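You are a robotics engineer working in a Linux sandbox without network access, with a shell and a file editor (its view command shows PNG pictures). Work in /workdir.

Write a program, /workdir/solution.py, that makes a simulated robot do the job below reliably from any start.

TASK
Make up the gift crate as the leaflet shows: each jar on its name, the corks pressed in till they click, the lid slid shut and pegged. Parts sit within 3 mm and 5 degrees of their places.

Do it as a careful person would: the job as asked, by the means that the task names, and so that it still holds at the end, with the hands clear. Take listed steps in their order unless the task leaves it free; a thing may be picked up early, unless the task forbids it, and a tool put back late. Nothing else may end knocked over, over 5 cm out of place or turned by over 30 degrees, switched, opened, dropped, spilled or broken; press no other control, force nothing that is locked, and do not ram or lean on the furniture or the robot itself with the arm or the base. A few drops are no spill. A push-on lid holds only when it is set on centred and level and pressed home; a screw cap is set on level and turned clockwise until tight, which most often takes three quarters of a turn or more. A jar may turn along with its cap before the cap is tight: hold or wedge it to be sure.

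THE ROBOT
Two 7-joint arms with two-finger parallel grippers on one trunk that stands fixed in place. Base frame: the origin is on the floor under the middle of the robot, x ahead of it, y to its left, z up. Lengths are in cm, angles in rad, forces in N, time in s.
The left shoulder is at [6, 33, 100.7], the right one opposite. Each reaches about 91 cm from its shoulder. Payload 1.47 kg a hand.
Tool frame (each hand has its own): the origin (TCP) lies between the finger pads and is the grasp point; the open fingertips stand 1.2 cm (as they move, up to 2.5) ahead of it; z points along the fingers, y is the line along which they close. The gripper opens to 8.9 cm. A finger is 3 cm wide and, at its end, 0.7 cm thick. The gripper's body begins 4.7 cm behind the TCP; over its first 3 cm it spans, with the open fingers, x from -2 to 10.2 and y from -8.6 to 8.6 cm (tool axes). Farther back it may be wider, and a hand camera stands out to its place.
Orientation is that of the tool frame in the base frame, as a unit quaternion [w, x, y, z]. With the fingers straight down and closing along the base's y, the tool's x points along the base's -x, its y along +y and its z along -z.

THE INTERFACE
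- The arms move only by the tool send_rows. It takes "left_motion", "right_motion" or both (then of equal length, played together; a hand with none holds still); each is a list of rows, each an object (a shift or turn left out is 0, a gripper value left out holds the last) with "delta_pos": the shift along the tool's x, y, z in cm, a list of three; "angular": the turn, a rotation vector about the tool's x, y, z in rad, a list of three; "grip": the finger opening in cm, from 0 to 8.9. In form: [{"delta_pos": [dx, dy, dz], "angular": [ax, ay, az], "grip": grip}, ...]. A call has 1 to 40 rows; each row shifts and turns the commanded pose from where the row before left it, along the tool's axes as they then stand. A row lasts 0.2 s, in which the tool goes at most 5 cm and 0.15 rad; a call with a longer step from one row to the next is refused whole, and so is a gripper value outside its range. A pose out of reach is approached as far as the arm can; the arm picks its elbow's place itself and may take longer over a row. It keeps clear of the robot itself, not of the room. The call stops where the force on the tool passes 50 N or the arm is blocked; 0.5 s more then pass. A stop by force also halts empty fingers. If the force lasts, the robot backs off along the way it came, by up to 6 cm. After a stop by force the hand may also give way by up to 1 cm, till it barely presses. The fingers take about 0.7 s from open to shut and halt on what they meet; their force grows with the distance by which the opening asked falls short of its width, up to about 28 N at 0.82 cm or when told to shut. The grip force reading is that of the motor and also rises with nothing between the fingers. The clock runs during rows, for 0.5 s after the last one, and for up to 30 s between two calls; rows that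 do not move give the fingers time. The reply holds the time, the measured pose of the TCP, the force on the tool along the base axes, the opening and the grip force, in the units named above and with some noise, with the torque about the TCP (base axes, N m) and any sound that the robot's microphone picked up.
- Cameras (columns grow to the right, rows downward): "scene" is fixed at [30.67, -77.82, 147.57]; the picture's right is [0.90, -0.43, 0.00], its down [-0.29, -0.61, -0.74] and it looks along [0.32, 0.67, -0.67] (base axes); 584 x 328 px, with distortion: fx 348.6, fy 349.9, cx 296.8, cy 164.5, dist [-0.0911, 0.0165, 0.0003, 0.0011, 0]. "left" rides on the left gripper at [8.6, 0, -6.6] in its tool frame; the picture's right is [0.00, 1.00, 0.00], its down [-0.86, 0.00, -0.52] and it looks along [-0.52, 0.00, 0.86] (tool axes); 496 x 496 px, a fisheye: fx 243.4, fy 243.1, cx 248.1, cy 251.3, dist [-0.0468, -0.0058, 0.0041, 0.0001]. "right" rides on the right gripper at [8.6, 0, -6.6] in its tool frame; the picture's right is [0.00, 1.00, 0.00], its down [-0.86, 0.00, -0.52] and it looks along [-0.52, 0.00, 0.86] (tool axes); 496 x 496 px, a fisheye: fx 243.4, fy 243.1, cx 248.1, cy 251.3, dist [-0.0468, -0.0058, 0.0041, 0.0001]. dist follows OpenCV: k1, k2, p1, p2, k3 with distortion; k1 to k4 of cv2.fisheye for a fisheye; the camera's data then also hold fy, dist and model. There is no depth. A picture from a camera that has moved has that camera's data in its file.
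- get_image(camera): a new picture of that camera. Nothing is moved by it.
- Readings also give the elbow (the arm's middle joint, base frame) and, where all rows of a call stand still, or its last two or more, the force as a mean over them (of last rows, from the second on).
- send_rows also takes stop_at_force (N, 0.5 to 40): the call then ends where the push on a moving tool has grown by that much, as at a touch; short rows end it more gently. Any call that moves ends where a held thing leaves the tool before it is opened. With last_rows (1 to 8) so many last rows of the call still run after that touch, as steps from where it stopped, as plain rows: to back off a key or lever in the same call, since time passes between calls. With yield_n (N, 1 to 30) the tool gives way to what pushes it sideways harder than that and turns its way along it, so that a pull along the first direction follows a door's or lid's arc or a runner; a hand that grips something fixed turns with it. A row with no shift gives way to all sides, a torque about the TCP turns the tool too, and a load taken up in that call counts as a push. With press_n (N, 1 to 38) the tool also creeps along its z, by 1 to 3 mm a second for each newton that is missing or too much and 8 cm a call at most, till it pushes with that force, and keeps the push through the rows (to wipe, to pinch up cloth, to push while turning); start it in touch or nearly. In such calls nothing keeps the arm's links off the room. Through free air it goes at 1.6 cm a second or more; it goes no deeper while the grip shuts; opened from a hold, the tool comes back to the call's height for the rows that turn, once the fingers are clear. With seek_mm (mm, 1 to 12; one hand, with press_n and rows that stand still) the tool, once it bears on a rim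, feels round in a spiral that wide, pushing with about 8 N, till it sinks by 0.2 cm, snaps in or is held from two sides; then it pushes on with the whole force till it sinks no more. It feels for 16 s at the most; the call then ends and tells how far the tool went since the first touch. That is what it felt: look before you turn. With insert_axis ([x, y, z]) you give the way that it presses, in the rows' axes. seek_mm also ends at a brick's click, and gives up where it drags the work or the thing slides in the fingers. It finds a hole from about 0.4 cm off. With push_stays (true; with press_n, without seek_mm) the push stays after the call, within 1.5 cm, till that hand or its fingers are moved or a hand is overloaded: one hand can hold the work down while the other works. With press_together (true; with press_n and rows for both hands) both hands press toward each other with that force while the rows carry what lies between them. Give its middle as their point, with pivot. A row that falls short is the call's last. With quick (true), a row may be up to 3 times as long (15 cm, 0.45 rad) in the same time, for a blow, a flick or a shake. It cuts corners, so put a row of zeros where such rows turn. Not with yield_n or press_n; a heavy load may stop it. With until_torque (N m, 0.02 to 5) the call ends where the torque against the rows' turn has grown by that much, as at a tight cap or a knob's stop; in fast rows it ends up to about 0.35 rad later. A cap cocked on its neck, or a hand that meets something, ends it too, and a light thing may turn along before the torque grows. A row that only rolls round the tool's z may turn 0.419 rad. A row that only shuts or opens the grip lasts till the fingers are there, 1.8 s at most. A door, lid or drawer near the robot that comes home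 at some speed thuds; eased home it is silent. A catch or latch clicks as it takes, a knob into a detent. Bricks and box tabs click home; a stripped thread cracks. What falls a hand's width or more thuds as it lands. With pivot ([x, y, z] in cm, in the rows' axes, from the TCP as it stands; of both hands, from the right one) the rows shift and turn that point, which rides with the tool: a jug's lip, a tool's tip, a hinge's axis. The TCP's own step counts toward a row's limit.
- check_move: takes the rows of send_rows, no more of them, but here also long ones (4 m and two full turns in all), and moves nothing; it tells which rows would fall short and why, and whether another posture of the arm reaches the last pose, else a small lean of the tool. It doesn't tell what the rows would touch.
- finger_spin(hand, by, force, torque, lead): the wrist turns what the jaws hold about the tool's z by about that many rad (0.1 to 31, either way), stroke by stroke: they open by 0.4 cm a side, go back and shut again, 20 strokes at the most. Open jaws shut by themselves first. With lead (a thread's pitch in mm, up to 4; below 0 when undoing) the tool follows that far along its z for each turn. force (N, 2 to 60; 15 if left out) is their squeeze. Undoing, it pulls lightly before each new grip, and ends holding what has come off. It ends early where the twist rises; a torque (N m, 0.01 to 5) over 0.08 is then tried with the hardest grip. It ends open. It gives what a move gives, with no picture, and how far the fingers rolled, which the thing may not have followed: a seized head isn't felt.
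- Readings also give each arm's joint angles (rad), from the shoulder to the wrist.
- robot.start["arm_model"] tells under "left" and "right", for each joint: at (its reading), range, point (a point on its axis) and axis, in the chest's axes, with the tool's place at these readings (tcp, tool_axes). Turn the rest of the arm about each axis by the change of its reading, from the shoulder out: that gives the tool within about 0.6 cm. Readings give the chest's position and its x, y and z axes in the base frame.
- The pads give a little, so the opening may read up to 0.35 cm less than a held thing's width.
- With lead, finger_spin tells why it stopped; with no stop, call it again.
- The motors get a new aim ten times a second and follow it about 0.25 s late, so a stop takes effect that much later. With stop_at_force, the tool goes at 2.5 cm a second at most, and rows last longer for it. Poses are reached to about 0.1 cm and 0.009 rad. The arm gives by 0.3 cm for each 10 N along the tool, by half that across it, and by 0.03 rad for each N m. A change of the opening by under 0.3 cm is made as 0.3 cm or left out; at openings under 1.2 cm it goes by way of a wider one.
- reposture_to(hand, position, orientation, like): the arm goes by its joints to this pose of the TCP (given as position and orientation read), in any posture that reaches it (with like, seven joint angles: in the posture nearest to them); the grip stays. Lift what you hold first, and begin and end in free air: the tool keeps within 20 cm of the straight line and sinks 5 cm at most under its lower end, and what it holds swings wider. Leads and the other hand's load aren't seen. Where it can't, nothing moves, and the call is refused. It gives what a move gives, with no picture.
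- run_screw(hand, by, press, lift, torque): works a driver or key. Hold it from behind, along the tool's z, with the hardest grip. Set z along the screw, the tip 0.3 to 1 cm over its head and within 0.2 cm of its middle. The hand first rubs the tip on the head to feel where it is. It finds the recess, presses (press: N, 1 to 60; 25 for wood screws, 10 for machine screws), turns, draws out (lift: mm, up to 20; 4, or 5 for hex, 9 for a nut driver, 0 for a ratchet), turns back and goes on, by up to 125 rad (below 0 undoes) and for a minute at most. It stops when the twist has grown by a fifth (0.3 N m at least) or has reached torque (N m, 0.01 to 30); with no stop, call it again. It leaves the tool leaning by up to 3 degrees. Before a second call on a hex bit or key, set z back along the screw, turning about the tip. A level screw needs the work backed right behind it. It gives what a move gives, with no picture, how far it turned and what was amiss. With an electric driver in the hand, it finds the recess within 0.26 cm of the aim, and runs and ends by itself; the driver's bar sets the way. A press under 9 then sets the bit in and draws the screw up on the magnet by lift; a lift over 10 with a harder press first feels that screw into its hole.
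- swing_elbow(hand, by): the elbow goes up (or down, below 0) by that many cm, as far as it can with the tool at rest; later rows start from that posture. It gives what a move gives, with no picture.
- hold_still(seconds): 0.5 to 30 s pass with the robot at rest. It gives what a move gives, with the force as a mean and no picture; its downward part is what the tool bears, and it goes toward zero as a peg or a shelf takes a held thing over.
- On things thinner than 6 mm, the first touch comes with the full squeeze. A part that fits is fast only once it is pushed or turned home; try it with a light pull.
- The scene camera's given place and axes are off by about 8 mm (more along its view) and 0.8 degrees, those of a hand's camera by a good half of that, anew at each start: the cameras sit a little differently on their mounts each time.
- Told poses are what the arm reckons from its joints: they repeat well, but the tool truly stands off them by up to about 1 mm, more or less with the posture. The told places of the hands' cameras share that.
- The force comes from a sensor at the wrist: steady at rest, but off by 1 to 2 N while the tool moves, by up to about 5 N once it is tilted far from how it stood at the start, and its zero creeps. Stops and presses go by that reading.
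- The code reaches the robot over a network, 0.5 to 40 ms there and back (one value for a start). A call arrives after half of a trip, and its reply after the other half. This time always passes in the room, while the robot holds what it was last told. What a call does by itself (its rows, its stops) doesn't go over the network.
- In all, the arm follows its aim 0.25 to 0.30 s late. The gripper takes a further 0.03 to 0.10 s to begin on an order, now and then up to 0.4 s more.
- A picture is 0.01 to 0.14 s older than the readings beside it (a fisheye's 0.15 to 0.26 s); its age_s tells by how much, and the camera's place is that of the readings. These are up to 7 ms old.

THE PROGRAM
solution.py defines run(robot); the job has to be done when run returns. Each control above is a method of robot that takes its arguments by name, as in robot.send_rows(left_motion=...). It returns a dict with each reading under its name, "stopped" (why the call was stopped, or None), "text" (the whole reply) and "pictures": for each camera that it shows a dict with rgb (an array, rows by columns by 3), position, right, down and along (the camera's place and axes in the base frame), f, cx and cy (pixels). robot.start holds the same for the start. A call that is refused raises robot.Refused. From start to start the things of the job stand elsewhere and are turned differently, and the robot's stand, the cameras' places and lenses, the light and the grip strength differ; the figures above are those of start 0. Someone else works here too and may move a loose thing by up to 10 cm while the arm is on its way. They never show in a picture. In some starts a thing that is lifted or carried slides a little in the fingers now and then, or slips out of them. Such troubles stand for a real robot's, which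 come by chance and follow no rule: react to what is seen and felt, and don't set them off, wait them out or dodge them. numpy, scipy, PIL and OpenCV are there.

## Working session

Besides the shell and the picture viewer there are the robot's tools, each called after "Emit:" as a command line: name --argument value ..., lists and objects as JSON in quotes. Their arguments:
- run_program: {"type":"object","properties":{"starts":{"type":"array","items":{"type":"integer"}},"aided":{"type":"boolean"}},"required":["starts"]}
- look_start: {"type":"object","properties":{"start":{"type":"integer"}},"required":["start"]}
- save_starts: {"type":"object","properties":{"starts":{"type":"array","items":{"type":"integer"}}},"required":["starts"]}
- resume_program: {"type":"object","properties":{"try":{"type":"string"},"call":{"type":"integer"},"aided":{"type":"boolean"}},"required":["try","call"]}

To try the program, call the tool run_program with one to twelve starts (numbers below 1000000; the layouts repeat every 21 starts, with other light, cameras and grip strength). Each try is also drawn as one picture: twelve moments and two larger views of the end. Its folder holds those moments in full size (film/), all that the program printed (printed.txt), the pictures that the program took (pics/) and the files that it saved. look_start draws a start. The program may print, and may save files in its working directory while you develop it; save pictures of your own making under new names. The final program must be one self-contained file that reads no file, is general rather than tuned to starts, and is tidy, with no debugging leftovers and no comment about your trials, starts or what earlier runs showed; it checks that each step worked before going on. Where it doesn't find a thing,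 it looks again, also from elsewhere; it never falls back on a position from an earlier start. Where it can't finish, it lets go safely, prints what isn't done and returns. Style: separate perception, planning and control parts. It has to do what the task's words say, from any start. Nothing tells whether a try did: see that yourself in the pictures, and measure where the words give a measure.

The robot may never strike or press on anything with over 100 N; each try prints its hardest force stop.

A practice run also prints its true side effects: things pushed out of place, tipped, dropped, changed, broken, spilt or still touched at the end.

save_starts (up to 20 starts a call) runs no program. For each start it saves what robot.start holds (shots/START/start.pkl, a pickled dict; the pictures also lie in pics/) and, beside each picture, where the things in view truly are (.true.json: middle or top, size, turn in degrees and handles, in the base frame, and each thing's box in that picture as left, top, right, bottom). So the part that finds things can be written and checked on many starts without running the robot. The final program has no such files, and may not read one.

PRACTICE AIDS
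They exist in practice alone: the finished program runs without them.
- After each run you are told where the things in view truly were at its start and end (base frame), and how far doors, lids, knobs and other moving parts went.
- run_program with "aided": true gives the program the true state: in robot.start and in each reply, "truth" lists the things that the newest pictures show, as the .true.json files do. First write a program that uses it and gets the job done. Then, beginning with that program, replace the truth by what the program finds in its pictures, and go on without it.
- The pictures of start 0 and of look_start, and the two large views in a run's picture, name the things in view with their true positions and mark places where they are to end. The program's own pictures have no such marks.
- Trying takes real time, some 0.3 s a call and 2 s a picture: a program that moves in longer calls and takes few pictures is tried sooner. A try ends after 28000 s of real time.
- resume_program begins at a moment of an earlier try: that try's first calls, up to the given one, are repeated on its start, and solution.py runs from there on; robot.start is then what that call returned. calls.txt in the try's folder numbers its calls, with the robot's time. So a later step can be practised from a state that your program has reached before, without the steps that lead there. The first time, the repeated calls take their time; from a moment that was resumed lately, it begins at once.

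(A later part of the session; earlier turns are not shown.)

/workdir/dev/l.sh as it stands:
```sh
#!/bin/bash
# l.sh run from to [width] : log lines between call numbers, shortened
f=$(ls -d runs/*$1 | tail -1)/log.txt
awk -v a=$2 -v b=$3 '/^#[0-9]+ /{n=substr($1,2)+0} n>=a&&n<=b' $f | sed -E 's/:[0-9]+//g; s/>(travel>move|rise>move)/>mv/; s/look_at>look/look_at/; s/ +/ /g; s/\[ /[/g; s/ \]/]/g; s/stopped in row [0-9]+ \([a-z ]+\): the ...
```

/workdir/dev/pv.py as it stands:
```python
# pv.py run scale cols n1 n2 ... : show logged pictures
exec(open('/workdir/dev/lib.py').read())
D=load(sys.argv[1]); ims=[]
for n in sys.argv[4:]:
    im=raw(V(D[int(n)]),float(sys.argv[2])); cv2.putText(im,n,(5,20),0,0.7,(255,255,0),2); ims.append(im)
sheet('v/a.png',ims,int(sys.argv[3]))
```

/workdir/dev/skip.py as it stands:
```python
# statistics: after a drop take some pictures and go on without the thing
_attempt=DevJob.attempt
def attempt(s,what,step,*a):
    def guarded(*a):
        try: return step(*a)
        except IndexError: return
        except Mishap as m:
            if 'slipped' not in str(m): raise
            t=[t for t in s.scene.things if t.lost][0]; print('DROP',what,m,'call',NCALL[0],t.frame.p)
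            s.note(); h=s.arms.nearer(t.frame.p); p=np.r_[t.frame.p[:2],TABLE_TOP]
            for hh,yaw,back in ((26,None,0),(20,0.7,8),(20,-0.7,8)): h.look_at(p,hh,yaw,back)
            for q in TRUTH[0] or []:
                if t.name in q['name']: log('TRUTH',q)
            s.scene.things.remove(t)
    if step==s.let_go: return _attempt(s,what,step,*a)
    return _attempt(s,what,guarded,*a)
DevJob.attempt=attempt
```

Emit:
run_program --starts '[2,3,6,7,8,11,13,14,15,17,19,23]' --aided true

```text
start 2: the program ran to its end; ended at 1100 s after 568 calls; force stops 0; side effects: none; picture: runs/017_start2/film.png
truly, at the start (base frame, cm): gift crate middle [72.5, -3.6, 77.7], turned -93.0 degrees; long divider middle [58.7, -8.4, 76.2], turned -97.0 degrees; short divider middle [56.8, -27.2, 76.2], turned -1.0 degrees; short divider middle [56.8, -31.6, 76.2], turned -1.0 degrees; short divider middle [56.7, -36.0, 76.2], turned -1.0 degrees; pesto jar middle [75.0, 36.5, 76.6], turned -95.0 degrees; olive jar middle [76.2, 29.1, 76.6], turned -81.0 degrees; pepper jar middle [82.5, 23.6, 76.6], turned -93.0 degrees; honey jar middle [74.3, 20.1, 76.6], turned -79.0 degrees; salt jar middle [67.6, 38.8, 76.1], turned -78.0 degrees; chilli jar middle [67.4, 29.4, 76.1], turned -78.0 degrees; juniper jar middle [66.8, 22.9, 76.1], turned -86.0 degrees; saffron jar middle [65.8, 15.5, 76.1], turned -106.0 degrees; sliding lid middle [75.1, -39.4, 75.0], turned -87.0 degrees; lid peg middle [55.5, -47.3, 76.6], turned -106.0 degrees; lid peg middle [59.3, -48.4, 76.6], turned -106.0 degrees
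truly, at the end (base frame, cm): gift crate middle [71.3, -2.3, 77.7], turned -93.0 degrees; long divider middle [71.3, -2.0, 76.4], turned -93.0 degrees; short divider middle [71.3, -2.0, 76.4], turned -3.0 degrees; short divider middle [70.9, -8.3, 76.4], turned -3.0 degrees; short divider middle [71.6, 4.5, 76.4], turned -3.0 degrees; pesto jar middle [75.0, 7.4, 77.2], turned -63.0 degrees; olive jar middle [74.6, 1.1, 77.2], turned -91.0 degrees; pepper jar middle [74.3, -5.3, 77.2], turned -111.0 degrees; honey jar middle [73.9, -11.7, 77.2], turned -112.0 degrees; salt jar middle [68.7, 7.8, 76.7], turned -124.0 degrees; chilli jar middle [68.4, 1.3, 76.7], turned -86.0 degrees; juniper jar middle [68.0, -4.9, 76.7], turned -90.0 degrees; saffron jar middle [67.6, -11.3, 76.7], turned -40.0 degrees; sliding lid middle [70.3, -20.8, 81.3], turned -93.0 degrees; lid peg middle [55.5, -47.3, 76.6], turned -106.0 degrees; lid peg middle [59.3, -48.4, 76.6], turned -106.0 degrees
Trouble with the lid: the lid does not shut.
Trouble with the lid: the lid does not shut.
Trouble with the lid: the lid does not shut.
Trouble with the lid: the lid does not shut.
Not done: the lid, peg 1, peg 2.
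cpu 45 pics 136 calls 568

start 3: the program ran to its end; ended at 995 s after 514 calls; force stops 0; side effects: none; picture: runs/017_start3/film.png
truly, at the start (base frame, cm): gift crate middle [71.7, -4.9, 77.7], turned -105.0 degrees; long divider middle [54.2, -2.1, 76.2], turned -82.0 degrees; short divider middle [57.6, -27.5, 76.2], turned 3.0 degrees; short divider middle [57.8, -31.9, 76.2], turned 3.0 degrees; short divider middle [58.1, -36.3, 76.2], turned 3.0 degrees; pesto jar middle [83.9, 26.5, 76.6], turned -113.0 degrees; olive jar middle [83.4, 19.2, 76.6], turned -78.0 degrees; pepper jar middle [76.6, 23.5, 76.6], turned -87.0 degrees; honey jar middle [76.5, 16.3, 76.6], turned -83.0 degrees; salt jar middle [76.3, 38.5, 76.1], turned -74.0 degrees; chilli jar middle [67.0, 29.0, 76.1], turned -117.0 degrees; juniper jar middle [69.4, 21.2, 76.1], turned -99.0 degrees; saffron jar middle [66.1, 14.7, 76.1], turned -90.0 degrees; sliding lid middle [77.0, -39.4, 75.0], turned -89.0 degrees; lid peg middle [54.1, -47.3, 76.6], turned -120.0 degrees; lid peg middle [57.6, -49.3, 76.6], turned -120.0 degrees
truly, at the end (base frame, cm): gift crate middle [69.8, -4.9, 77.7], turned -95.0 degrees; long divider middle [69.9, -4.5, 76.4], turned -95.0 degrees; short divider middle [70.5, 1.9, 76.4], turned -6.0 degrees; short divider middle [69.3, -10.8, 76.4], turned -6.0 degrees; short divider middle [69.9, -4.4, 76.4], turned -5.0 degrees; pesto jar middle [74.0, 4.7, 77.2], turned -75.0 degrees; olive jar middle [73.3, -1.6, 77.2], turned -83.0 degrees; pepper jar middle [72.7, -7.9, 77.2], turned -92.0 degrees; honey jar middle [72.1, -14.4, 77.2], turned -119.0 degrees; salt jar middle [67.7, 5.4, 76.7], turned -116.0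 degrees; chilli jar middle [66.5, 28.2, 76.1], turned -117.0 degrees; juniper jar middle [80.1, 25.7, 76.1], turned -174.0 degrees; saffron jar middle [65.9, -13.6, 76.7], turned -75.0 degrees; sliding lid middle [68.1, -23.3, 81.3], turned -96.0 degrees; lid peg middle [54.1, -47.3, 76.6], turned -120.0 degrees; lid peg middle [57.6, -49.3, 76.6], turned -120.0 degrees
DROP the chilli jar the chilli jar slipped out of the fingers call 298 [67.02 29.03 75.52]
DROP the juniper jar the juniper jar slipped out of the fingers call 313 [69.48 21.12 82.11]
Trouble with the lid: the lid does not shut.
Trouble with the lid: the lid does not shut.
Trouble with the lid: the lid does not shut.
Trouble with the lid: the lid does not shut.
Not done: the lid, peg 1, peg 2.
cpu 42 pics 129 calls 514

start 6: the program ran to its end; ended at 950 s after 490 calls; force stops 0; side effects: none; picture: runs/017_start6/film.png
truly, at the start (base frame, cm): gift crate middle [70.8, -3.1, 77.7], turned -90.0 degrees; long divider middle [55.8, -3.3, 76.2], turned -101.0 degrees; short divider middle [58.5, -28.4, 76.2], turned 0.0 degrees; short divider middle [58.5, -32.8, 76.2], turned 0.0 degrees; short divider middle [58.4, -37.2, 76.2], turned 0.0 degrees; pesto jar middle [86.0, 28.1, 76.6], turned -114.0 degrees; olive jar middle [78.7, 32.9, 76.6], turned -116.0 degrees; pepper jar middle [85.7, 18.1, 76.6], turned -81.0 degrees; honey jar middle [74.7, 19.3, 76.6], turned -69.0 degrees; salt jar middle [67.9, 38.2, 76.1], turned -110.0 degrees; chilli jar middle [67.1, 29.2, 76.1], turned -63.0 degrees; juniper jar middle [74.5, 26.1, 76.1], turned -83.0 degrees; saffron jar middle [67.2, 19.8, 76.1], turned -85.0 degrees; sliding lid middle [73.6, -37.1, 75.0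], turned -91.0 degrees; lid peg middle [56.1, -49.4, 76.6], turned -80.0 degrees; lid peg middle [60.0, -48.7, 76.6], turned -80.0 degrees
truly, at the end (base frame, cm): gift crate middle [70.9, -3.2, 77.7], turned -90.0 degrees; long divider middle [70.9, -2.8, 76.4], turned -90.0 degrees; short divider middle [70.9, -2.8, 76.4], turned 0.0 degrees; short divider middle [70.9, 3.6, 76.4], turned 0.0 degrees; short divider middle [71.0, -9.3, 76.4], turned 0.0 degrees; pesto jar middle [74.2, 6.8, 77.2], turned -70.0 degrees; olive jar middle [74.1, 0.4, 77.2], turned -131.0 degrees; pepper jar middle [74.1, -6.0, 77.2], turned -89.0 degrees; honey jar middle [74.1, -12.5, 77.2], turned -106.0 degrees; salt jar middle [67.8, 6.7, 76.7], turned -153.0 degrees; chilli jar middle [67.7, 0.3, 76.7], turned -72.0 degrees; juniper jar middle [67.8, -6.1, 76.7], turned -92.0 degrees; saffron jar middle [67.8, -12.3, 76.7], turned -71.0 degrees; sliding lid middle [71.0, -33.9, 75.0], turned -91.0 degrees; lid peg middle [56.1, -49.4, 76.6], turned -80.0 degrees; lid peg middle [60.0, -48.7, 76.6], turned -80.0 degrees
DROP the lid the lid slipped out of the fingers call 471 [ 70.83 -32.93  81.04]
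Trouble with peg 1: no way to bring the peg to its place.
Trouble with peg 1: no way to bring the peg to its place.
Trouble with peg 1: no way to bring the peg to its place.
Trouble with peg 1: no way to bring the peg to its place.
Not done: peg 1, peg 2.
cpu 41 pics 112 calls 490

start 7: the program ran to its end; ended at 1238 s after 625 calls; force stops 0; side effects: none; picture: runs/017_start7/film.png
truly, at the start (base frame, cm): gift crate middle [71.5, -3.6, 77.7], turned -85.0 degrees; long divider middle [55.9, -1.8, 76.2], turned -91.0 degrees; short divider middle [58.0, -28.8, 76.2], turned 1.0 degrees; short divider middle [58.1, -33.2, 76.2], turned 1.0 degrees; short divider middle [58.2, -37.6, 76.2], turned 1.0 degrees; pesto jar middle [75.4, 39.2, 76.6], turned -124.0 degrees; olive jar middle [78.6, 29.4, 76.6], turned -56.0 degrees; pepper jar middle [79.3, 21.2, 76.6], turned -88.0 degrees; honey jar middle [78.5, 15.2, 76.6], turned -98.0 degrees; salt jar middle [66.9, 37.6, 76.1], turned -96.0 degrees; chilli jar middle [71.0, 30.8, 76.1], turned -103.0 degrees; juniper jar middle [70.7, 21.7, 76.1], turned -77.0 degrees; saffron jar middle [70.1, 15.5, 76.1], turned -88.0 degrees; sliding lid middle [75.2, -40.4, 75.0], turned -94.0 degrees; lid peg middle [55.6, -47.0, 76.6], turned -59.0 degrees; lid peg middle [59.0, -45.0, 76.6], turned -59.0 degrees
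truly, at the end (base frame, cm): gift crate middle [69.3, -9.4, 77.7], turned -84.0 degrees; long divider middle [69.3, -9.0, 76.4], turned -84.0 degrees; short divider middle [69.9, -15.4, 76.4], turned 6.0 degrees; short divider middle [68.5, -2.6, 76.4], turned 6.0 degrees; short divider middle [69.2, -9.0, 76.4], turned 6.0 degrees; pesto jar middle [71.4, 0.7, 77.2], turned -81.0 degrees; olive jar middle [72.0, -5.5, 77.2], turned -66.0 degrees; pepper jar middle [72.8, -11.9, 77.2], turned -52.0 degrees; honey jar middle [73.3, -18.3, 77.2], turned -122.0 degrees; salt jar middle [65.0, 0.2, 76.7], turned -136.0 degrees; chilli jar middle [65.9, -6.2, 76.7], turned -121.0 degrees; juniper jar middle [66.5, -12.4, 76.7], turned -123.0 degrees; saffron jar middle [67.1, -18.9, 76.7], turned -91.0 degrees; sliding lid middle [71.2, -27.8, 81.3], turned -84.0 degrees; lid peg middle [55.6, -47.0, 76.6], turned -59.0 degrees; lid peg middle [59.0, -45.0, 76.6], turned -59.0 degrees
Trouble with calibrating the right camera: the crate moved between the views.
Trouble with the lid: the lid does not shut.
Trouble with the lid: the lid does not shut.
Trouble with the lid: the lid does not shut.
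Trouble with the lid: the lid does not shut.
Not done: the lid, peg 1, peg 2.
cpu 51 pics 148 calls 625

start 8: the program ran to its end; ended at 342 s after 168 calls; force stops 0; side effects: none; picture: runs/017_start8/film.png
truly, at the start (base frame, cm): gift crate middle [72.2, -4.2, 77.7], turned -88.0 degrees; long divider middle [57.1, -9.1, 76.2], turned -67.0 degrees; short divider middle [58.1, -27.1, 76.2], turned -2.0 degrees; short divider middle [57.9, -31.5, 76.2], turned -2.0 degrees; short divider middle [57.7, -35.9, 76.2], turned -2.0 degrees; pesto jar middle [83.6, 35.3, 76.6], turned -98.0 degrees; olive jar middle [74.6, 33.8, 76.6], turned -97.0 degrees; pepper jar middle [77.9, 26.2, 76.6], turned -77.0 degrees; honey jar middle [74.6, 17.8, 76.6], turned -63.0 degrees; salt jar middle [67.2, 40.8, 76.1], turned -112.0 degrees; chilli jar middle [67.0, 30.6, 76.1], turned -108.0 degrees; juniper jar middle [67.4, 22.0, 76.1], turned -91.0 degrees; saffron jar middle [66.3, 14.7, 76.1], turned -109.0 degrees; sliding lid middle [74.1, -38.1, 75.0], turned -90.0 degrees; lid peg middle [57.2, -48.8, 76.6], turned -68.0 degrees; lid peg middle [60.9, -47.3, 76.6], turned -68.0 degrees
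truly, at the end (base frame, cm): gift crate middle [72.2, -4.1, 77.7], turned -84.0 degrees; long divider middle [72.2, -3.6, 76.4], turned -84.0 degrees; short divider middle [58.1, -27.1, 76.2], turned -3.0 degrees; short divider middle [57.9, -31.5, 76.2], turned -3.0 degrees; short divider middle [57.8, -35.9, 76.2], turned -3.0 degrees; pesto jar middle [83.6, 35.3, 76.6], turned -98.0 degrees; olive jar middle [74.6, 33.8, 76.6], turned -97.0 degrees; pepper jar middle [77.9, 26.2, 76.6], turned -77.0 degrees; honey jar middle [74.6, 17.8, 76.6], turned -63.0 degrees; salt jar middle [67.2, 40.8, 76.1], turned -112.0 degrees; chilli jar middle [67.0, 30.6, 76.1], turned -108.0 degrees; sliding lid middle [74.1, -38.1, 75.0], turned -90.0 degrees; lid peg middle [57.2, -48.8, 76.6], turned -68.0 degrees; lid peg middle [60.9, -47.3, 76.6], turned -68.0 degrees; cork middle [53.9, 34.1, 75.0], turned -100.0 degrees; cork middle [56.6, 8.7, 75.0], turned -125.0 degrees
Trouble with short divider 1: a move of the right arm was refused: it found no way there; nothing moved.
Trouble with short divider 1: a move of the right arm was refused: it found no way there; nothing moved.
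Trouble with short divider 1: a move of the right arm was refused: it found no way there; nothing moved.
Trouble with short divider 1: a move of the right arm was refused: it found no way there; nothing moved.
Not done: short divider 1, short divider 2, short divider 3, bringing the crate within reach, the pesto jar, the olive jar, the pepper jar, the honey jar, the salt jar, the chilli jar, the juniper jar, the saffron jar, the salt jar's cork, the chilli jar's cork, the juniper jar's cork, the saffron jar's cork, the last check of the jars, the lid, peg 1, peg 2.
cpu 18 pics 41 calls 164

start 11: the program ran to its end; ended at 1159 s after 603 calls; force stops 0; side effects: none; picture: runs/017_start11/film.png
truly, at the start (base frame, cm): gift crate middle [69.1, -4.5, 77.7], turned -87.0 degrees; long divider middle [56.1, -1.2, 76.2], turned -86.0 degrees; short divider middle [58.2, -26.7, 76.2], turned -6.0 degrees; short divider middle [57.8, -31.1, 76.2], turned -6.0 degrees; short divider middle [57.3, -35.4, 76.2], turned -6.0 degrees; pesto jar middle [88.0, 38.1, 76.6], turned -77.0 degrees; olive jar middle [81.8, 31.0, 76.6], turned -72.0 degrees; pepper jar middle [84.7, 23.6, 76.6], turned -118.0 degrees; honey jar middle [76.4, 15.6, 76.6], turned -73.0 degrees; salt jar middle [74.7, 40.8, 76.1], turned -104.0 degrees; chilli jar middle [68.2, 32.8, 76.1], turned -91.0 degrees; juniper jar middle [72.1, 24.4, 76.1], turned -91.0 degrees; saffron jar middle [68.2, 16.2, 76.1], turned -114.0 degrees; sliding lid middle [75.8, -37.0, 75.0], turned -96.0 degrees; lid peg middle [57.7, -43.1, 76.6], turned -109.0 degrees; lid peg middle [61.5, -44.4, 76.6], turned -109.0 degrees
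truly, at the end (base frame, cm): gift crate middle [68.8, -4.5, 77.7], turned -87.0 degrees; long divider middle [68.8, -4.1, 76.4], turned -87.0 degrees; short divider middle [69.1, -10.5, 76.4], turned 3.0 degrees; short divider middle [68.5, 2.3, 76.4], turned 3.0 degrees; short divider middle [68.7, -4.1, 76.4], turned 3.0 degrees; pesto jar middle [71.4, 5.6, 77.2], turned -30.0 degrees; olive jar middle [71.7, -0.7, 77.2], turned -84.0 degrees; pepper jar middle [72.1, -7.2, 77.2], turned -123.0 degrees; honey jar middle [72.4, -13.5, 77.2], turned -107.0 degrees; salt jar middle [65.2, 5.3, 76.7], turned -114.0 degrees; chilli jar middle [65.5, -1.1, 76.7], turned -110.0 degrees; juniper jar middle [65.7, -7.4, 76.7], turned -111.0 degrees; saffron jar middle [66.0, -13.8, 76.7], turned -89.0 degrees; sliding lid middle [69.6, -23.0, 81.3], turned -87.0 degrees; lid peg middle [57.7, -43.1, 76.6], turned -109.0 degrees; lid peg middle [61.5, -44.4, 76.6], turned -109.0 degrees
Trouble with the lid: the lid does not shut.
Trouble with the lid: the lid does not shut.
Trouble with the lid: the lid does not shut.
Trouble with the lid: the lid does not shut.
Not done: the lid, peg 1, peg 2.
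cpu 54 pics 151 calls 603

start 13: the program ran to its end; ended at 509 s after 273 calls; force stops 0; side effects: none; picture: runs/017_start13/film.png
truly, at the start (base frame, cm): gift crate middle [70.4, -6.8, 77.7], turned -94.0 degrees; long divider middle [56.9, -4.8, 76.2], turned -94.0 degrees; short divider middle [57.8, -25.5, 76.2], turned 1.0 degrees; short divider middle [57.9, -29.9, 76.2], turned 1.0 degrees; short divider middle [57.9, -34.3, 76.2], turned 1.0 degrees; pesto jar middle [86.3, 34.4, 76.6], turned -74.0 degrees; olive jar middle [75.7, 32.4, 76.6], turned -85.0 degrees; pepper jar middle [78.6, 26.3, 76.6], turned -88.0 degrees; honey jar middle [76.2, 17.4, 76.6], turned -101.0 degrees; salt jar middle [66.3, 36.4, 76.1], turned -78.0 degrees; chilli jar middle [65.8, 29.5, 76.1], turned -81.0 degrees; juniper jar middle [68.9, 20.8, 76.1], turned -87.0 degrees; saffron jar middle [65.9, 12.0, 76.1], turned -103.0 degrees; sliding lid middle [80.6, -37.6, 75.0], turned -97.0 degrees; lid peg middle [55.5, -42.4, 76.6], turned -76.0 degrees; lid peg middle [59.4, -41.4, 76.6], turned -76.0 degrees
truly, at the end (base frame, cm): gift crate middle [68.4, -6.8, 77.7], turned -94.0 degrees; long divider middle [68.4, -6.5, 76.4], turned -94.0 degrees; short divider middle [68.4, -6.4, 76.4], turned -4.0 degrees; short divider middle [67.9, -12.9, 76.4], turned -4.0 degrees; short divider middle [68.8, -0.1, 76.4], turned -4.0 degrees; pesto jar middle [95.2, 32.4, 76.6], turned -74.0 degrees; olive jar middle [75.7, 32.4, 76.6], turned -85.0 degrees; pepper jar middle [78.6, 26.3, 76.6], turned -88.0 degrees; honey jar middle [76.2, 17.4, 76.6], turned -101.0 degrees; salt jar middle [66.3, 36.4, 76.1], turned -78.0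 degrees; chilli jar middle [65.8, 29.5, 76.1], turned -81.0 degrees; juniper jar middle [68.9, 20.8, 76.1], turned -87.0 degrees; sliding lid middle [80.6, -37.6, 75.0], turned -97.0 degrees; lid peg middle [55.5, -42.4, 76.6], turned -76.0 degrees; lid peg middle [59.4, -41.4, 76.6], turned -76.0 degrees; cork middle [56.1, 35.6, 75.0], turned -113.0 degrees
Trouble with finding the parts: a wood part is nowhere to be seen.
Trouble with finding the parts: a wood part is nowhere to be seen.
Trouble with the pesto jar: the pesto jar or a neighbour has moved.
Trouble with the pesto jar: no way to bring the pesto jar to its place.
Trouble with the pesto jar: no way to bring the pesto jar to its place.
Trouble with the pesto jar: no way to bring the pesto jar to its place.
Not done: the pesto jar, the olive jar, the pepper jar, the honey jar, the salt jar, the chilli jar, the juniper jar, the saffron jar, the salt jar's cork, the chilli jar's cork, the juniper jar's cork, the saffron jar's cork, the last check of the jars, the lid, peg 1, peg 2.
cpu 37 pics 94 calls 273

start 14: the program ran to its end; ended at 730 s after 353 calls; force stops 0; side effects: none; picture: runs/017_start14/film.png
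truly, at the start (base frame, cm): gift crate middle [70.9, -4.4, 77.7], turned -95.0 degrees; long divider middle [55.6, -10.0, 76.2], turned -91.0 degrees; short divider middle [57.1, -27.2, 76.2], turned 4.0 degrees; short divider middle [57.4, -31.6, 76.2], turned 4.0 degrees; short divider middle [57.7, -36.0, 76.2], turned 4.0 degrees; pesto jar middle [83.4, 23.9, 76.6], turned -71.0 degrees; olive jar middle [76.1, 28.8, 76.6], turned -88.0 degrees; pepper jar middle [75.1, 21.4, 76.6], turned -79.0 degrees; honey jar middle [76.9, 13.9, 76.6], turned -92.0 degrees; salt jar middle [78.8, 35.4, 76.1], turned -65.0 degrees; chilli jar middle [67.8, 29.6, 76.1], turned -66.0 degrees; juniper jar middle [68.5, 21.5, 76.1], turned -98.0 degrees; saffron jar middle [67.6, 14.0, 76.1], turned -85.0 degrees; sliding lid middle [73.5, -38.8, 75.0], turned -85.0 degrees; lid peg middle [54.1, -45.7, 76.6], turned -90.0 degrees; lid peg middle [58.1, -45.7, 76.6], turned -90.0 degrees
truly, at the end (base frame, cm): gift crate middle [69.2, -4.8, 77.7], turned -95.0 degrees; long divider middle [69.3, -4.4, 76.4], turned -95.0 degrees; short divider middle [69.3, -4.4, 76.4], turned -5.0 degrees; short divider middle [68.8, -10.7, 76.4], turned -5.0 degrees; short divider middle [69.9, 2.0, 76.4], turned -5.0 degrees; pesto jar middle [73.4, 4.9, 77.2], turned -31.0 degrees; olive jar middle [72.7, -1.4, 77.2], turned -101.0 degrees; pepper jar middle [72.2, -7.8, 77.2], turned -85.0 degrees; honey jar middle [71.7, -14.2, 77.2], turned -119.0 degrees; salt jar middle [66.9, 5.4, 76.7], turned -117.0 degrees; chilli jar middle [66.4, -0.9, 76.7], turned -80.0 degrees; juniper jar middle [65.8, -7.3, 76.7], turned -103.0 degrees; saffron jar middle [67.6, 14.0, 76.1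], turned -85.0 degrees; sliding lid middle [73.5, -38.8, 75.0], turned -85.0 degrees; lid peg middle [54.1, -45.7, 76.6], turned -90.0 degrees; lid peg middle [58.1, -45.7, 76.6], turned -90.0 degrees
Trouble with the saffron jar: no way to bring the saffron jar to its place.
Trouble with the saffron jar: no way to bring the saffron jar to its place.
Trouble with the saffron jar: no way to bring the saffron jar to its place.
Trouble with the saffron jar: no way to bring the saffron jar to its place.
Not done: the saffron jar, the salt jar's cork, the chilli jar's cork, the juniper jar's cork, the saffron jar's cork, the last check of the jars, the lid, peg 1, peg 2.
cpu 44 pics 82 calls 353

start 15: the program ran to its end; ended at 1074 s after 555 calls; force stops 0; side effects: none; picture: runs/017_start15/film.png
truly, at the start (base frame, cm): gift crate middle [71.1, -4.0, 77.7], turned -82.0 degrees; long divider middle [56.0, -2.1, 76.2], turned -97.0 degrees; short divider middle [58.2, -25.3, 76.2], turned -5.0 degrees; short divider middle [57.8, -29.7, 76.2], turned -5.0 degrees; short divider middle [57.4, -34.1, 76.2], turned -5.0 degrees; pesto jar middle [85.6, 26.7, 76.6], turned -68.0 degrees; olive jar middle [83.9, 19.2, 76.6], turned -91.0 degrees; pepper jar middle [76.1, 22.5, 76.6], turned -79.0 degrees; honey jar middle [74.7, 16.0, 76.6], turned -84.0 degrees; salt jar middle [75.3, 29.4, 76.1], turned -88.0 degrees; chilli jar middle [68.1, 29.8, 76.1], turned -90.0 degrees; juniper jar middle [65.4, 22.3, 76.1], turned -92.0 degrees; saffron jar middle [67.1, 15.6, 76.1], turned -88.0 degrees; sliding lid middle [75.1, -39.1, 75.0], turned -93.0 degrees; lid peg middle [53.9, -44.8, 76.6], turned -70.0 degrees; lid peg middle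 [57.7, -43.4, 76.6], turned -70.0 degrees
truly, at the end (base frame, cm): gift crate middle [70.3, -4.3, 77.7], turned -81.0 degrees; long divider middle [70.3, -3.9, 76.4], turned -81.0 degrees; short divider middle [70.3, -3.9, 76.4], turned 9.0 degrees; short divider middle [71.3, -10.2, 76.4], turned 9.0 degrees; short divider middle [69.3, 2.4, 76.4], turned 8.0 degrees; pesto jar middle [72.0, 5.9, 77.2], turned -10.0 degrees; olive jar middle [72.9, -0.4, 77.2], turned -89.0 degrees; pepper jar middle [73.9, -6.7, 77.2], turned -85.0 degrees; honey jar middle [74.9, -12.9, 77.2], turned -105.0 degrees; salt jar middle [65.6, 5.0, 76.7], turned -62.0 degrees; chilli jar middle [66.7, -1.4, 76.7], turned -105.0 degrees; juniper jar middle [67.8, -7.5, 76.7], turned -97.0 degrees; saffron jar middle [68.5, -13.9, 76.7], turned -55.0 degrees; sliding lid middle [73.2, -22.8, 81.3], turned -81.0 degrees; lid peg middle [53.9, -44.8, 76.6], turned -70.0 degrees; lid peg middle [57.7, -43.4, 76.6], turned -70.0 degrees
Trouble with the pepper jar: the pepper jar or a neighbour has moved.
Trouble with the lid: the lid does not shut.
Trouble with the lid: the lid does not shut.
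Trouble with the lid: the lid does not shut.
Trouble with the lid: the lid does not shut.
Not done: the lid, peg 1, peg 2.
cpu 44 pics 138 calls 555

start 17: the program ran to its end; ended at 1091 s after 558 calls; force stops 0; side effects: none; picture: runs/017_start17/film.png
truly, at the start (base frame, cm): gift crate middle [69.9, -6.4, 77.7], turned -92.0 degrees; long divider middle [54.0, -8.7, 76.2], turned -95.0 degrees; short divider middle [58.0, -28.1, 76.2], turned -2.0 degrees; short divider middle [57.9, -32.5, 76.2], turned -2.0 degrees; short divider middle [57.7, -36.9, 76.2], turned -2.0 degrees; pesto jar middle [75.7, 40.5, 76.6], turned -84.0 degrees; olive jar middle [79.6, 29.2, 76.6], turned -83.0 degrees; pepper jar middle [77.5, 22.1, 76.6], turned -108.0 degrees; honey jar middle [83.7, 14.1, 76.6], turned -77.0 degrees; salt jar middle [68.4, 38.4, 76.1], turned -85.0 degrees; chilli jar middle [70.2, 31.8, 76.1], turned -72.0 degrees; juniper jar middle [67.6, 22.9, 76.1], turned -51.0 degrees; saffron jar middle [70.0, 12.2, 76.1], turned -61.0 degrees; sliding lid middle [77.1, -39.0, 75.0], turned -82.0 degrees; lid peg middle [56.9, -47.1, 76.6], turned -122.0 degrees; lid peg middle [60.2, -49.2, 76.6], turned -122.0 degrees
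truly, at the end (base frame, cm): gift crate middle [69.6, -6.6, 77.7], turned -93.0 degrees; long divider middle [69.7, -6.2, 76.4], turned -93.0 degrees; short divider middle [69.3, -12.6, 76.4], turned -3.0 degrees; short divider middle [70.0, 0.2, 76.4], turned -3.0 degrees; short divider middle [69.7, -6.2, 76.4], turned -3.0 degrees; pesto jar middle [73.3, 3.2, 77.2], turned -42.0 degrees; olive jar middle [73.0, -3.1, 77.2], turned -100.0 degrees; pepper jar middle [72.7, -9.5, 77.2], turned -126.0 degrees; honey jar middle [72.5, -15.8, 77.2], turned -65.0 degrees; salt jar middle [67.0, 3.6, 76.7], turned -140.0 degrees; chilli jar middle [66.6, -2.9, 76.7], turned -82.0 degrees; juniper jar middle [66.3, -9.3, 76.7], turned -59.0 degrees; saffron jar middle [66.1, -15.5, 76.7], turned -1.0 degrees; sliding lid middle [68.9, -25.2, 81.3], turned -92.0 degrees; lid peg middle [56.9, -47.1, 76.6], turned -122.0 degrees; lid peg middle [60.2, -49.2, 76.6], turned -122.0 degrees
Trouble with the honey jar: the honey jar or a neighbour has moved.
Trouble with the lid: the lid does not shut.
Trouble with the lid: the lid does not shut.
Trouble with the lid: the lid does not shut.
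Trouble with the lid: the lid does not shut.
Not done: the lid, peg 1, peg 2.
cpu 43 pics 137 calls 558

start 19: the program ran to its end; ended at 387 s after 231 calls; force stops 0; side effects: none; picture: runs/017_start19/film.png
truly, at the start (base frame, cm): gift crate middle [69.2, -6.4, 77.7], turned -87.0 degrees; long divider middle [55.9, -6.7, 76.2], turned -81.0 degrees; short divider middle [57.9, -25.0, 76.2], turned 1.0 degrees; short divider middle [57.9, -29.4, 76.2], turned 1.0 degrees; short divider middle [58.0, -33.8, 76.2], turned 1.0 degrees; pesto jar middle [82.7, 33.2, 76.6], turned -93.0 degrees; olive jar middle [74.3, 32.1, 76.6], turned -73.0 degrees; pepper jar middle [75.1, 23.8, 76.6], turned -110.0 degrees; honey jar middle [75.5, 15.1, 76.6], turned -116.0 degrees; salt jar middle [76.4, 41.0, 76.1], turned -85.0 degrees; chilli jar middle [67.0, 33.4, 76.1], turned -108.0 degrees; juniper jar middle [67.1, 23.0, 76.1], turned -90.0 degrees; saffron jar middle [66.6, 13.7, 76.1], turned -85.0 degrees; sliding lid middle [80.6, -39.2, 75.0], turned -87.0 degrees; lid peg middle [58.2, -48.8, 76.6], turned -80.0 degrees; lid peg middle [62.1, -48.1, 76.6], turned -80.0 degrees
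truly, at the end (base frame, cm): gift crate middle [69.2, -6.4, 77.7], turned -87.0 degrees; long divider middle [55.9, -6.7, 76.2], turned -81.0 degrees; short divider middle [57.9, -25.0, 76.2], turned 1.0 degrees; short divider middle [57.9, -29.4, 76.2], turned 1.0 degrees; short divider middle [58.0, -33.8, 76.2], turned 1.0 degrees; pesto jar middle [82.7, 33.2, 76.6], turned -93.0 degrees; olive jar middle [74.3, 32.1, 76.6], turned -73.0 degrees; pepper jar middle [75.1, 23.8, 76.6], turned -110.0 degrees; honey jar middle [75.5, 15.1, 76.6], turned -116.0 degrees; salt jar middle [76.4, 41.0, 76.1], turned -85.0 degrees; chilli jar middle [67.0, 33.4, 76.1], turned -108.0 degrees; juniper jar middle [67.1, 23.0, 76.1], turned -90.0 degrees; saffron jar middle [66.6, 13.7, 76.1], turned -85.0 degrees; sliding lid middle [80.6, -39.2, 75.0], turned -87.0 degrees; lid peg middle [58.2, -48.8, 76.6], turned -80.0 degrees; lid peg middle [62.1, -48.1, 76.6], turned -80.0 degrees
Trouble with finding the parts: a wood part is nowhere to be seen.
Trouble with finding the parts: a wood part is nowhere to be seen.
Trouble with finding the parts: a wood part is nowhere to be seen.
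Trouble with finding the parts: a wood part is nowhere to be seen.
Not done: finding the parts, bringing the crate within reach, the long divider, short divider 1, short divider 2, short divider 3, the pesto jar, the olive jar, the pepper jar, the honey jar, the salt jar, the chilli jar, the juniper jar, the saffron jar, the salt jar's cork, the chilli jar's cork, the juniper jar's cork, the saffron jar's cork, the last check of the jars, the lid, peg 1, peg 2.
cpu 34 pics 100 calls 231

start 23: the program ran to its end; ended at 396 s after 238 calls; force stops 0; side effects: none; picture: runs/017_start23/film.png
truly, at the start (base frame, cm): gift crate middle [72.5, -3.6, 77.7], turned -93.0 degrees; long divider middle [58.7, -8.3, 76.2], turned -97.0 degrees; short divider middle [56.8, -27.2, 76.2], turned -1.0 degrees; short divider middle [56.8, -31.6, 76.2], turned -1.0 degrees; short divider middle [56.7, -36.0, 76.2], turned -1.0 degrees; pesto jar middle [75.0, 36.6, 76.6], turned -95.0 degrees; olive jar middle [76.2, 29.2, 76.6], turned -81.0 degrees; pepper jar middle [82.5, 23.6, 76.6], turned -93.0 degrees; honey jar middle [74.3, 20.2, 76.6], turned -78.0 degrees; salt jar middle [67.6, 38.8, 76.1], turned -78.0 degrees; chilli jar middle [67.4, 29.4, 76.1], turned -78.0 degrees; juniper jar middle [66.8, 22.9, 76.1], turned -86.0 degrees; saffron jar middle [65.8, 15.6, 76.1], turned -106.0 degrees; sliding lid middle [75.1, -39.4, 75.0], turned -87.0 degrees; lid peg middle [55.5, -47.3, 76.6], turned -106.0 degrees; lid peg middle [59.4, -48.3, 76.6], turned -106.0 degrees
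truly, at the end (base frame, cm): gift crate middle [72.5, -2.2, 77.7], turned -88.0 degrees; long divider middle [58.7, -8.3, 76.2], turned -97.0 degrees; short divider middle [56.8, -27.2, 76.2], turned -1.0 degrees; short divider middle [56.8, -31.6, 76.2], turned -1.0 degrees; short divider middle [56.7, -36.0, 76.2], turned -1.0 degrees; pesto jar middle [75.0, 36.6, 76.6], turned -95.0 degrees; olive jar middle [76.2, 29.2, 76.6], turned -81.0 degrees; pepper jar middle [82.5, 23.6, 76.6], turned -93.0 degrees; honey jar middle [74.3, 20.2, 76.6], turned -78.0 degrees; salt jar middle [67.6, 38.8, 76.1], turned -78.0 degrees; chilli jar middle [67.4, 29.4, 76.1], turned -78.0 degrees; juniper jar middle [66.8, 22.9, 76.1], turned -86.0 degrees; saffron jar middle [65.8, 15.6, 76.1], turned -106.0 degrees; sliding lid middle [75.1, -39.4, 75.0], turned -87.0 degrees; lid peg middle [55.5, -47.3, 76.6], turned -106.0 degrees; lid peg middle [59.4, -48.3, 76.6], turned -106.0 degrees
Trouble with finding the parts: a chilli part is nowhere to be seen.
Trouble with finding the parts: a chilli part is nowhere to be seen.
Trouble with finding the parts: a chilli part is nowhere to be seen.
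Trouble with the long divider: the long divider or a neighbour has moved.
Trouble with the long divider: the long divider or a neighbour has moved.
Trouble with the long divider: the long divider or a neighbour has moved.
Trouble with the long divider: the long divider or a neighbour has moved.
Not done: the long divider, short divider 1, short divider 2, short divider 3, bringing the crate within reach, the pesto jar, the olive jar, the pepper jar, the honey jar, the salt jar, the chilli jar, the juniper jar, the saffron jar, the salt jar's cork, the chilli jar's cork, the juniper jar's cork, the saffron jar's cork, the last check of the jars, the lid, peg 1, peg 2.
cpu 27 pics 102 calls 238
```

```bash
cd /workdir
grep -h TRUTH runs/017_start3/log.txt runs/017_start6/log.txt | cut -c1-300; grep -n -B4 -A12 "DROP the juniper" runs/017_start3/log.txt | sed -E 's/:[0-9]+//g; s/ +/ /g' | cut -c1-230 | grep -E "PIC|slip|left the"; grep -n -B3 "DROP the chilli" runs/017_start3/log.txt | sed -E 's/:[0-9]+//g; s/ +/ /g' | cut -c1-250;  grep -n -B2 -A10 "DROP the lid" runs/017_start6/log.txt | sed -E 's/:[0-9]+//g; s/ +/ /g' | cut -c1-250 | grep -E "PIC|left the"
```

```text
TRUTH {'name': 'chilli jar', 'centre': [66.9, 27.5, 76.1], 'size': [4.2, 4.2, 4.2], 'yaw': -117.0, 'tilt': 0, 'foot_top_z': [74.0, 78.2]}
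TRUTH {'name': 'juniper jar', 'centre': [80.1, 25.7, 76.1], 'size': [4.2, 4.2, 4.2], 'yaw': -174.0, 'tilt': 90, 'foot_top_z': [73.7, 78.5]}
TRUTH {'name': 'sliding lid', 'centre': [71.0, -33.9, 75.0], 'size': [27.2, 13.5, 2.0], 'yaw': -91.0, 'tilt': 0, 'foot_top_z': [74.0, 76.0], 'handles': [[70.8, -46.7, 75.2]]}
TRUTH {'name': 'lid peg', 'centre': [56.1, -49.4, 76.6], 'size': [1.6, 1.6, 4.5], 'yaw': -80.0, 'tilt': 0, 'foot_top_z': [74.4, 78.9]}
TRUTH {'name': 'lid peg', 'centre': [60.0, -48.7, 76.6], 'size': [1.6, 1.6, 4.5], 'yaw': -80.0, 'tilt': 0, 'foot_top_z': [74.4, 78.9]}
478-#313 617s l pack_jar>hover>look>travel>move p[69.44 21.13 88.21] a[-8. 10. -0.] F[-0.6 0.1 0.2] w0.0 g20.6 stopped in row 5 (left hand): the held thing left the tool; the commanded pose is now the measured one 
479:PRINT DROP the juniper jar the juniper jar slipped out of the fingers call 313 [69.48 21.12 82.11]
482-#315 PIC 75 l guarded>look_at>look 
484-#317 PIC 76 l guarded>look_at>look 
486-#319 PIC 77 l guarded>look_at>look 
491-#321 PIC 78 l guarded>pack_jar>fetch>locate>look_at>look 
453-#296 591s l pack_jar>fetch>take_round>take>creep p[66.63 28.99 79.82] a[ 0. -0. 0.] F[-0.6 0. 0.1] w5.45 g0.1 
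454-#297 593s l pack_jar>fetch>take_round>take>grip p[66.6 28.98 79.83] a[ 0. -0. 0.] F[-0.7 0. 0.4] w4.08 g28.1 
455-#298 595s l pack_jar>fetch>take_round>rise>move p[66.61 29.01 81.35] a[ 0. -0. 0.] F[-0.5 -0.1 0. ] w1.76 g3.2 stopped in row 6 (left hand): the held thing left the tool; the commanded pose is now the measured one 
456:PRINT DROP the chilli jar the chilli jar slipped out of the fingers call 298 [67.02 29.03 75.52]
710-#471 920s r guarded>start_lid>travel>move p[ 70.73 -45.7 84.12] a[-0. 0. 0.] F[ 0.2 0. -0.1] w0.0 g22.5 stopped in row 7 (right hand): the held thing left the tool; the commanded pose is now the measured one 
715-#474 PIC 105 r guarded>look_at>look 
717-#476 PIC 106 r guarded>look_at>look 
719-#478 PIC 107 r guarded>look_at>look 
```

```bash
cd /workdir && rm -f v/a.png; python3 dev/pv.py 017_start3 1 3 75 76 77; dev/l.sh 017_start8 150 157 200; grep -c . runs/017_start8/log.txt; dev/l.sh 017_start2 505 512
```

```text
#150 PIC 39 r fit_divider>take>look 
 fit wood6 [57.73 -35.86 74.4] y-2.5 t0.0 moved [0.02 0 0] n62 sh1.00 dbt0.07 short divider err [-0.07 0.04]
#151 309s r fit_divider>take>move p[54.51 -35.76 81.64] a[-2 5 -0] F[-0.2 0 -0.3] w1.96 g0.0 
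#152 312s r fit_divider>take>creep p[54.54 -35.78 78.88] a[-2 5 -0] F[-0.3 0.2 0] w1.96 g0.0 
#153 313s r fit_divider>take>grip p[54.54 -35.76 78.86] a[-2 5 -0] F[-0.4 0.1 -0.4] w0.29 g24.8 
#154 316s r fit_divider>mv p[54.51 -35.8 81.34] a[-2 5 -0] F[-0.2 0.2 -0.8] w0.29 g25.4 
#155 319s r hover>look>mv p[62.15 -15.99 87.24] a[17 5 -0] F[-0.6 0.3 -0.9] w0.29 g24.8 
PRINT Trouble with short divider 1: a move of the right arm was refused: it found no way there; nothing moved.
STEP 6 short divider 1 after call 155
#156 323s r let_go>set_down>mv p[54.56 -35.76 81.9] a[-2 5 0] F[-0.3 0 -0.4] w0.29 g25.2 
#157 328s l check_hold>look>mv p[56.11 -17.8 80.6] a[-85 52 0] F[0.2 -0.3 -0.3] w8.87 g0.0 
267
#505 991s l look_at>mv p[64.04 -0.27 90.25] a[-14 10 -0] F[-1.3 0.1 0.5] w8.9 g0.1 
#506 PIC 111 l start_lid>brace>look_at held lid off [-0.02 -0.01 0.71] tilt 0
 fit wood16 [71.27 -1.9 74] y-93.0 t0.0 moved [0.01 0.08 0] n380 sh1.00 dbt0.02 gift crate err [-0.05 -0]
#507 994s l start_lid>brace>mv p[71.98 13.22 86.23] a[-3 0 0] F[-1.1 -0.5 0.1] w0.0 g21.8 
#508 997s l start_lid>brace>creep p[72.04 13.19 81.25] a[-3 0 0] F[-1 -0.6 0.2] w0.0 g21.8 
#509 998s r start_lid>move p[68.72 -44.63 84.27] a[-3 5 -0] F[0.3 -0.8 -0.6] w1.6 g27.8 
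#510 1003s r start_lid>creep p[68.88 -41.36 84.25] a[-3 5 -0] F[0.4 -0.6 -0.4] w1.6 g28.3 
#511 1006s r start_lid>creep p[68.91 -41.37 83.54] a[-3 5 0] F[0.6 -1 0.7] w1.6 g27.7 
#512 1011s r start_lid>creep p[69.04 -38.59 83.52] a[-3 5 -0] F[0.1 -0.3 -0.2] w1.6 g28.2 
```

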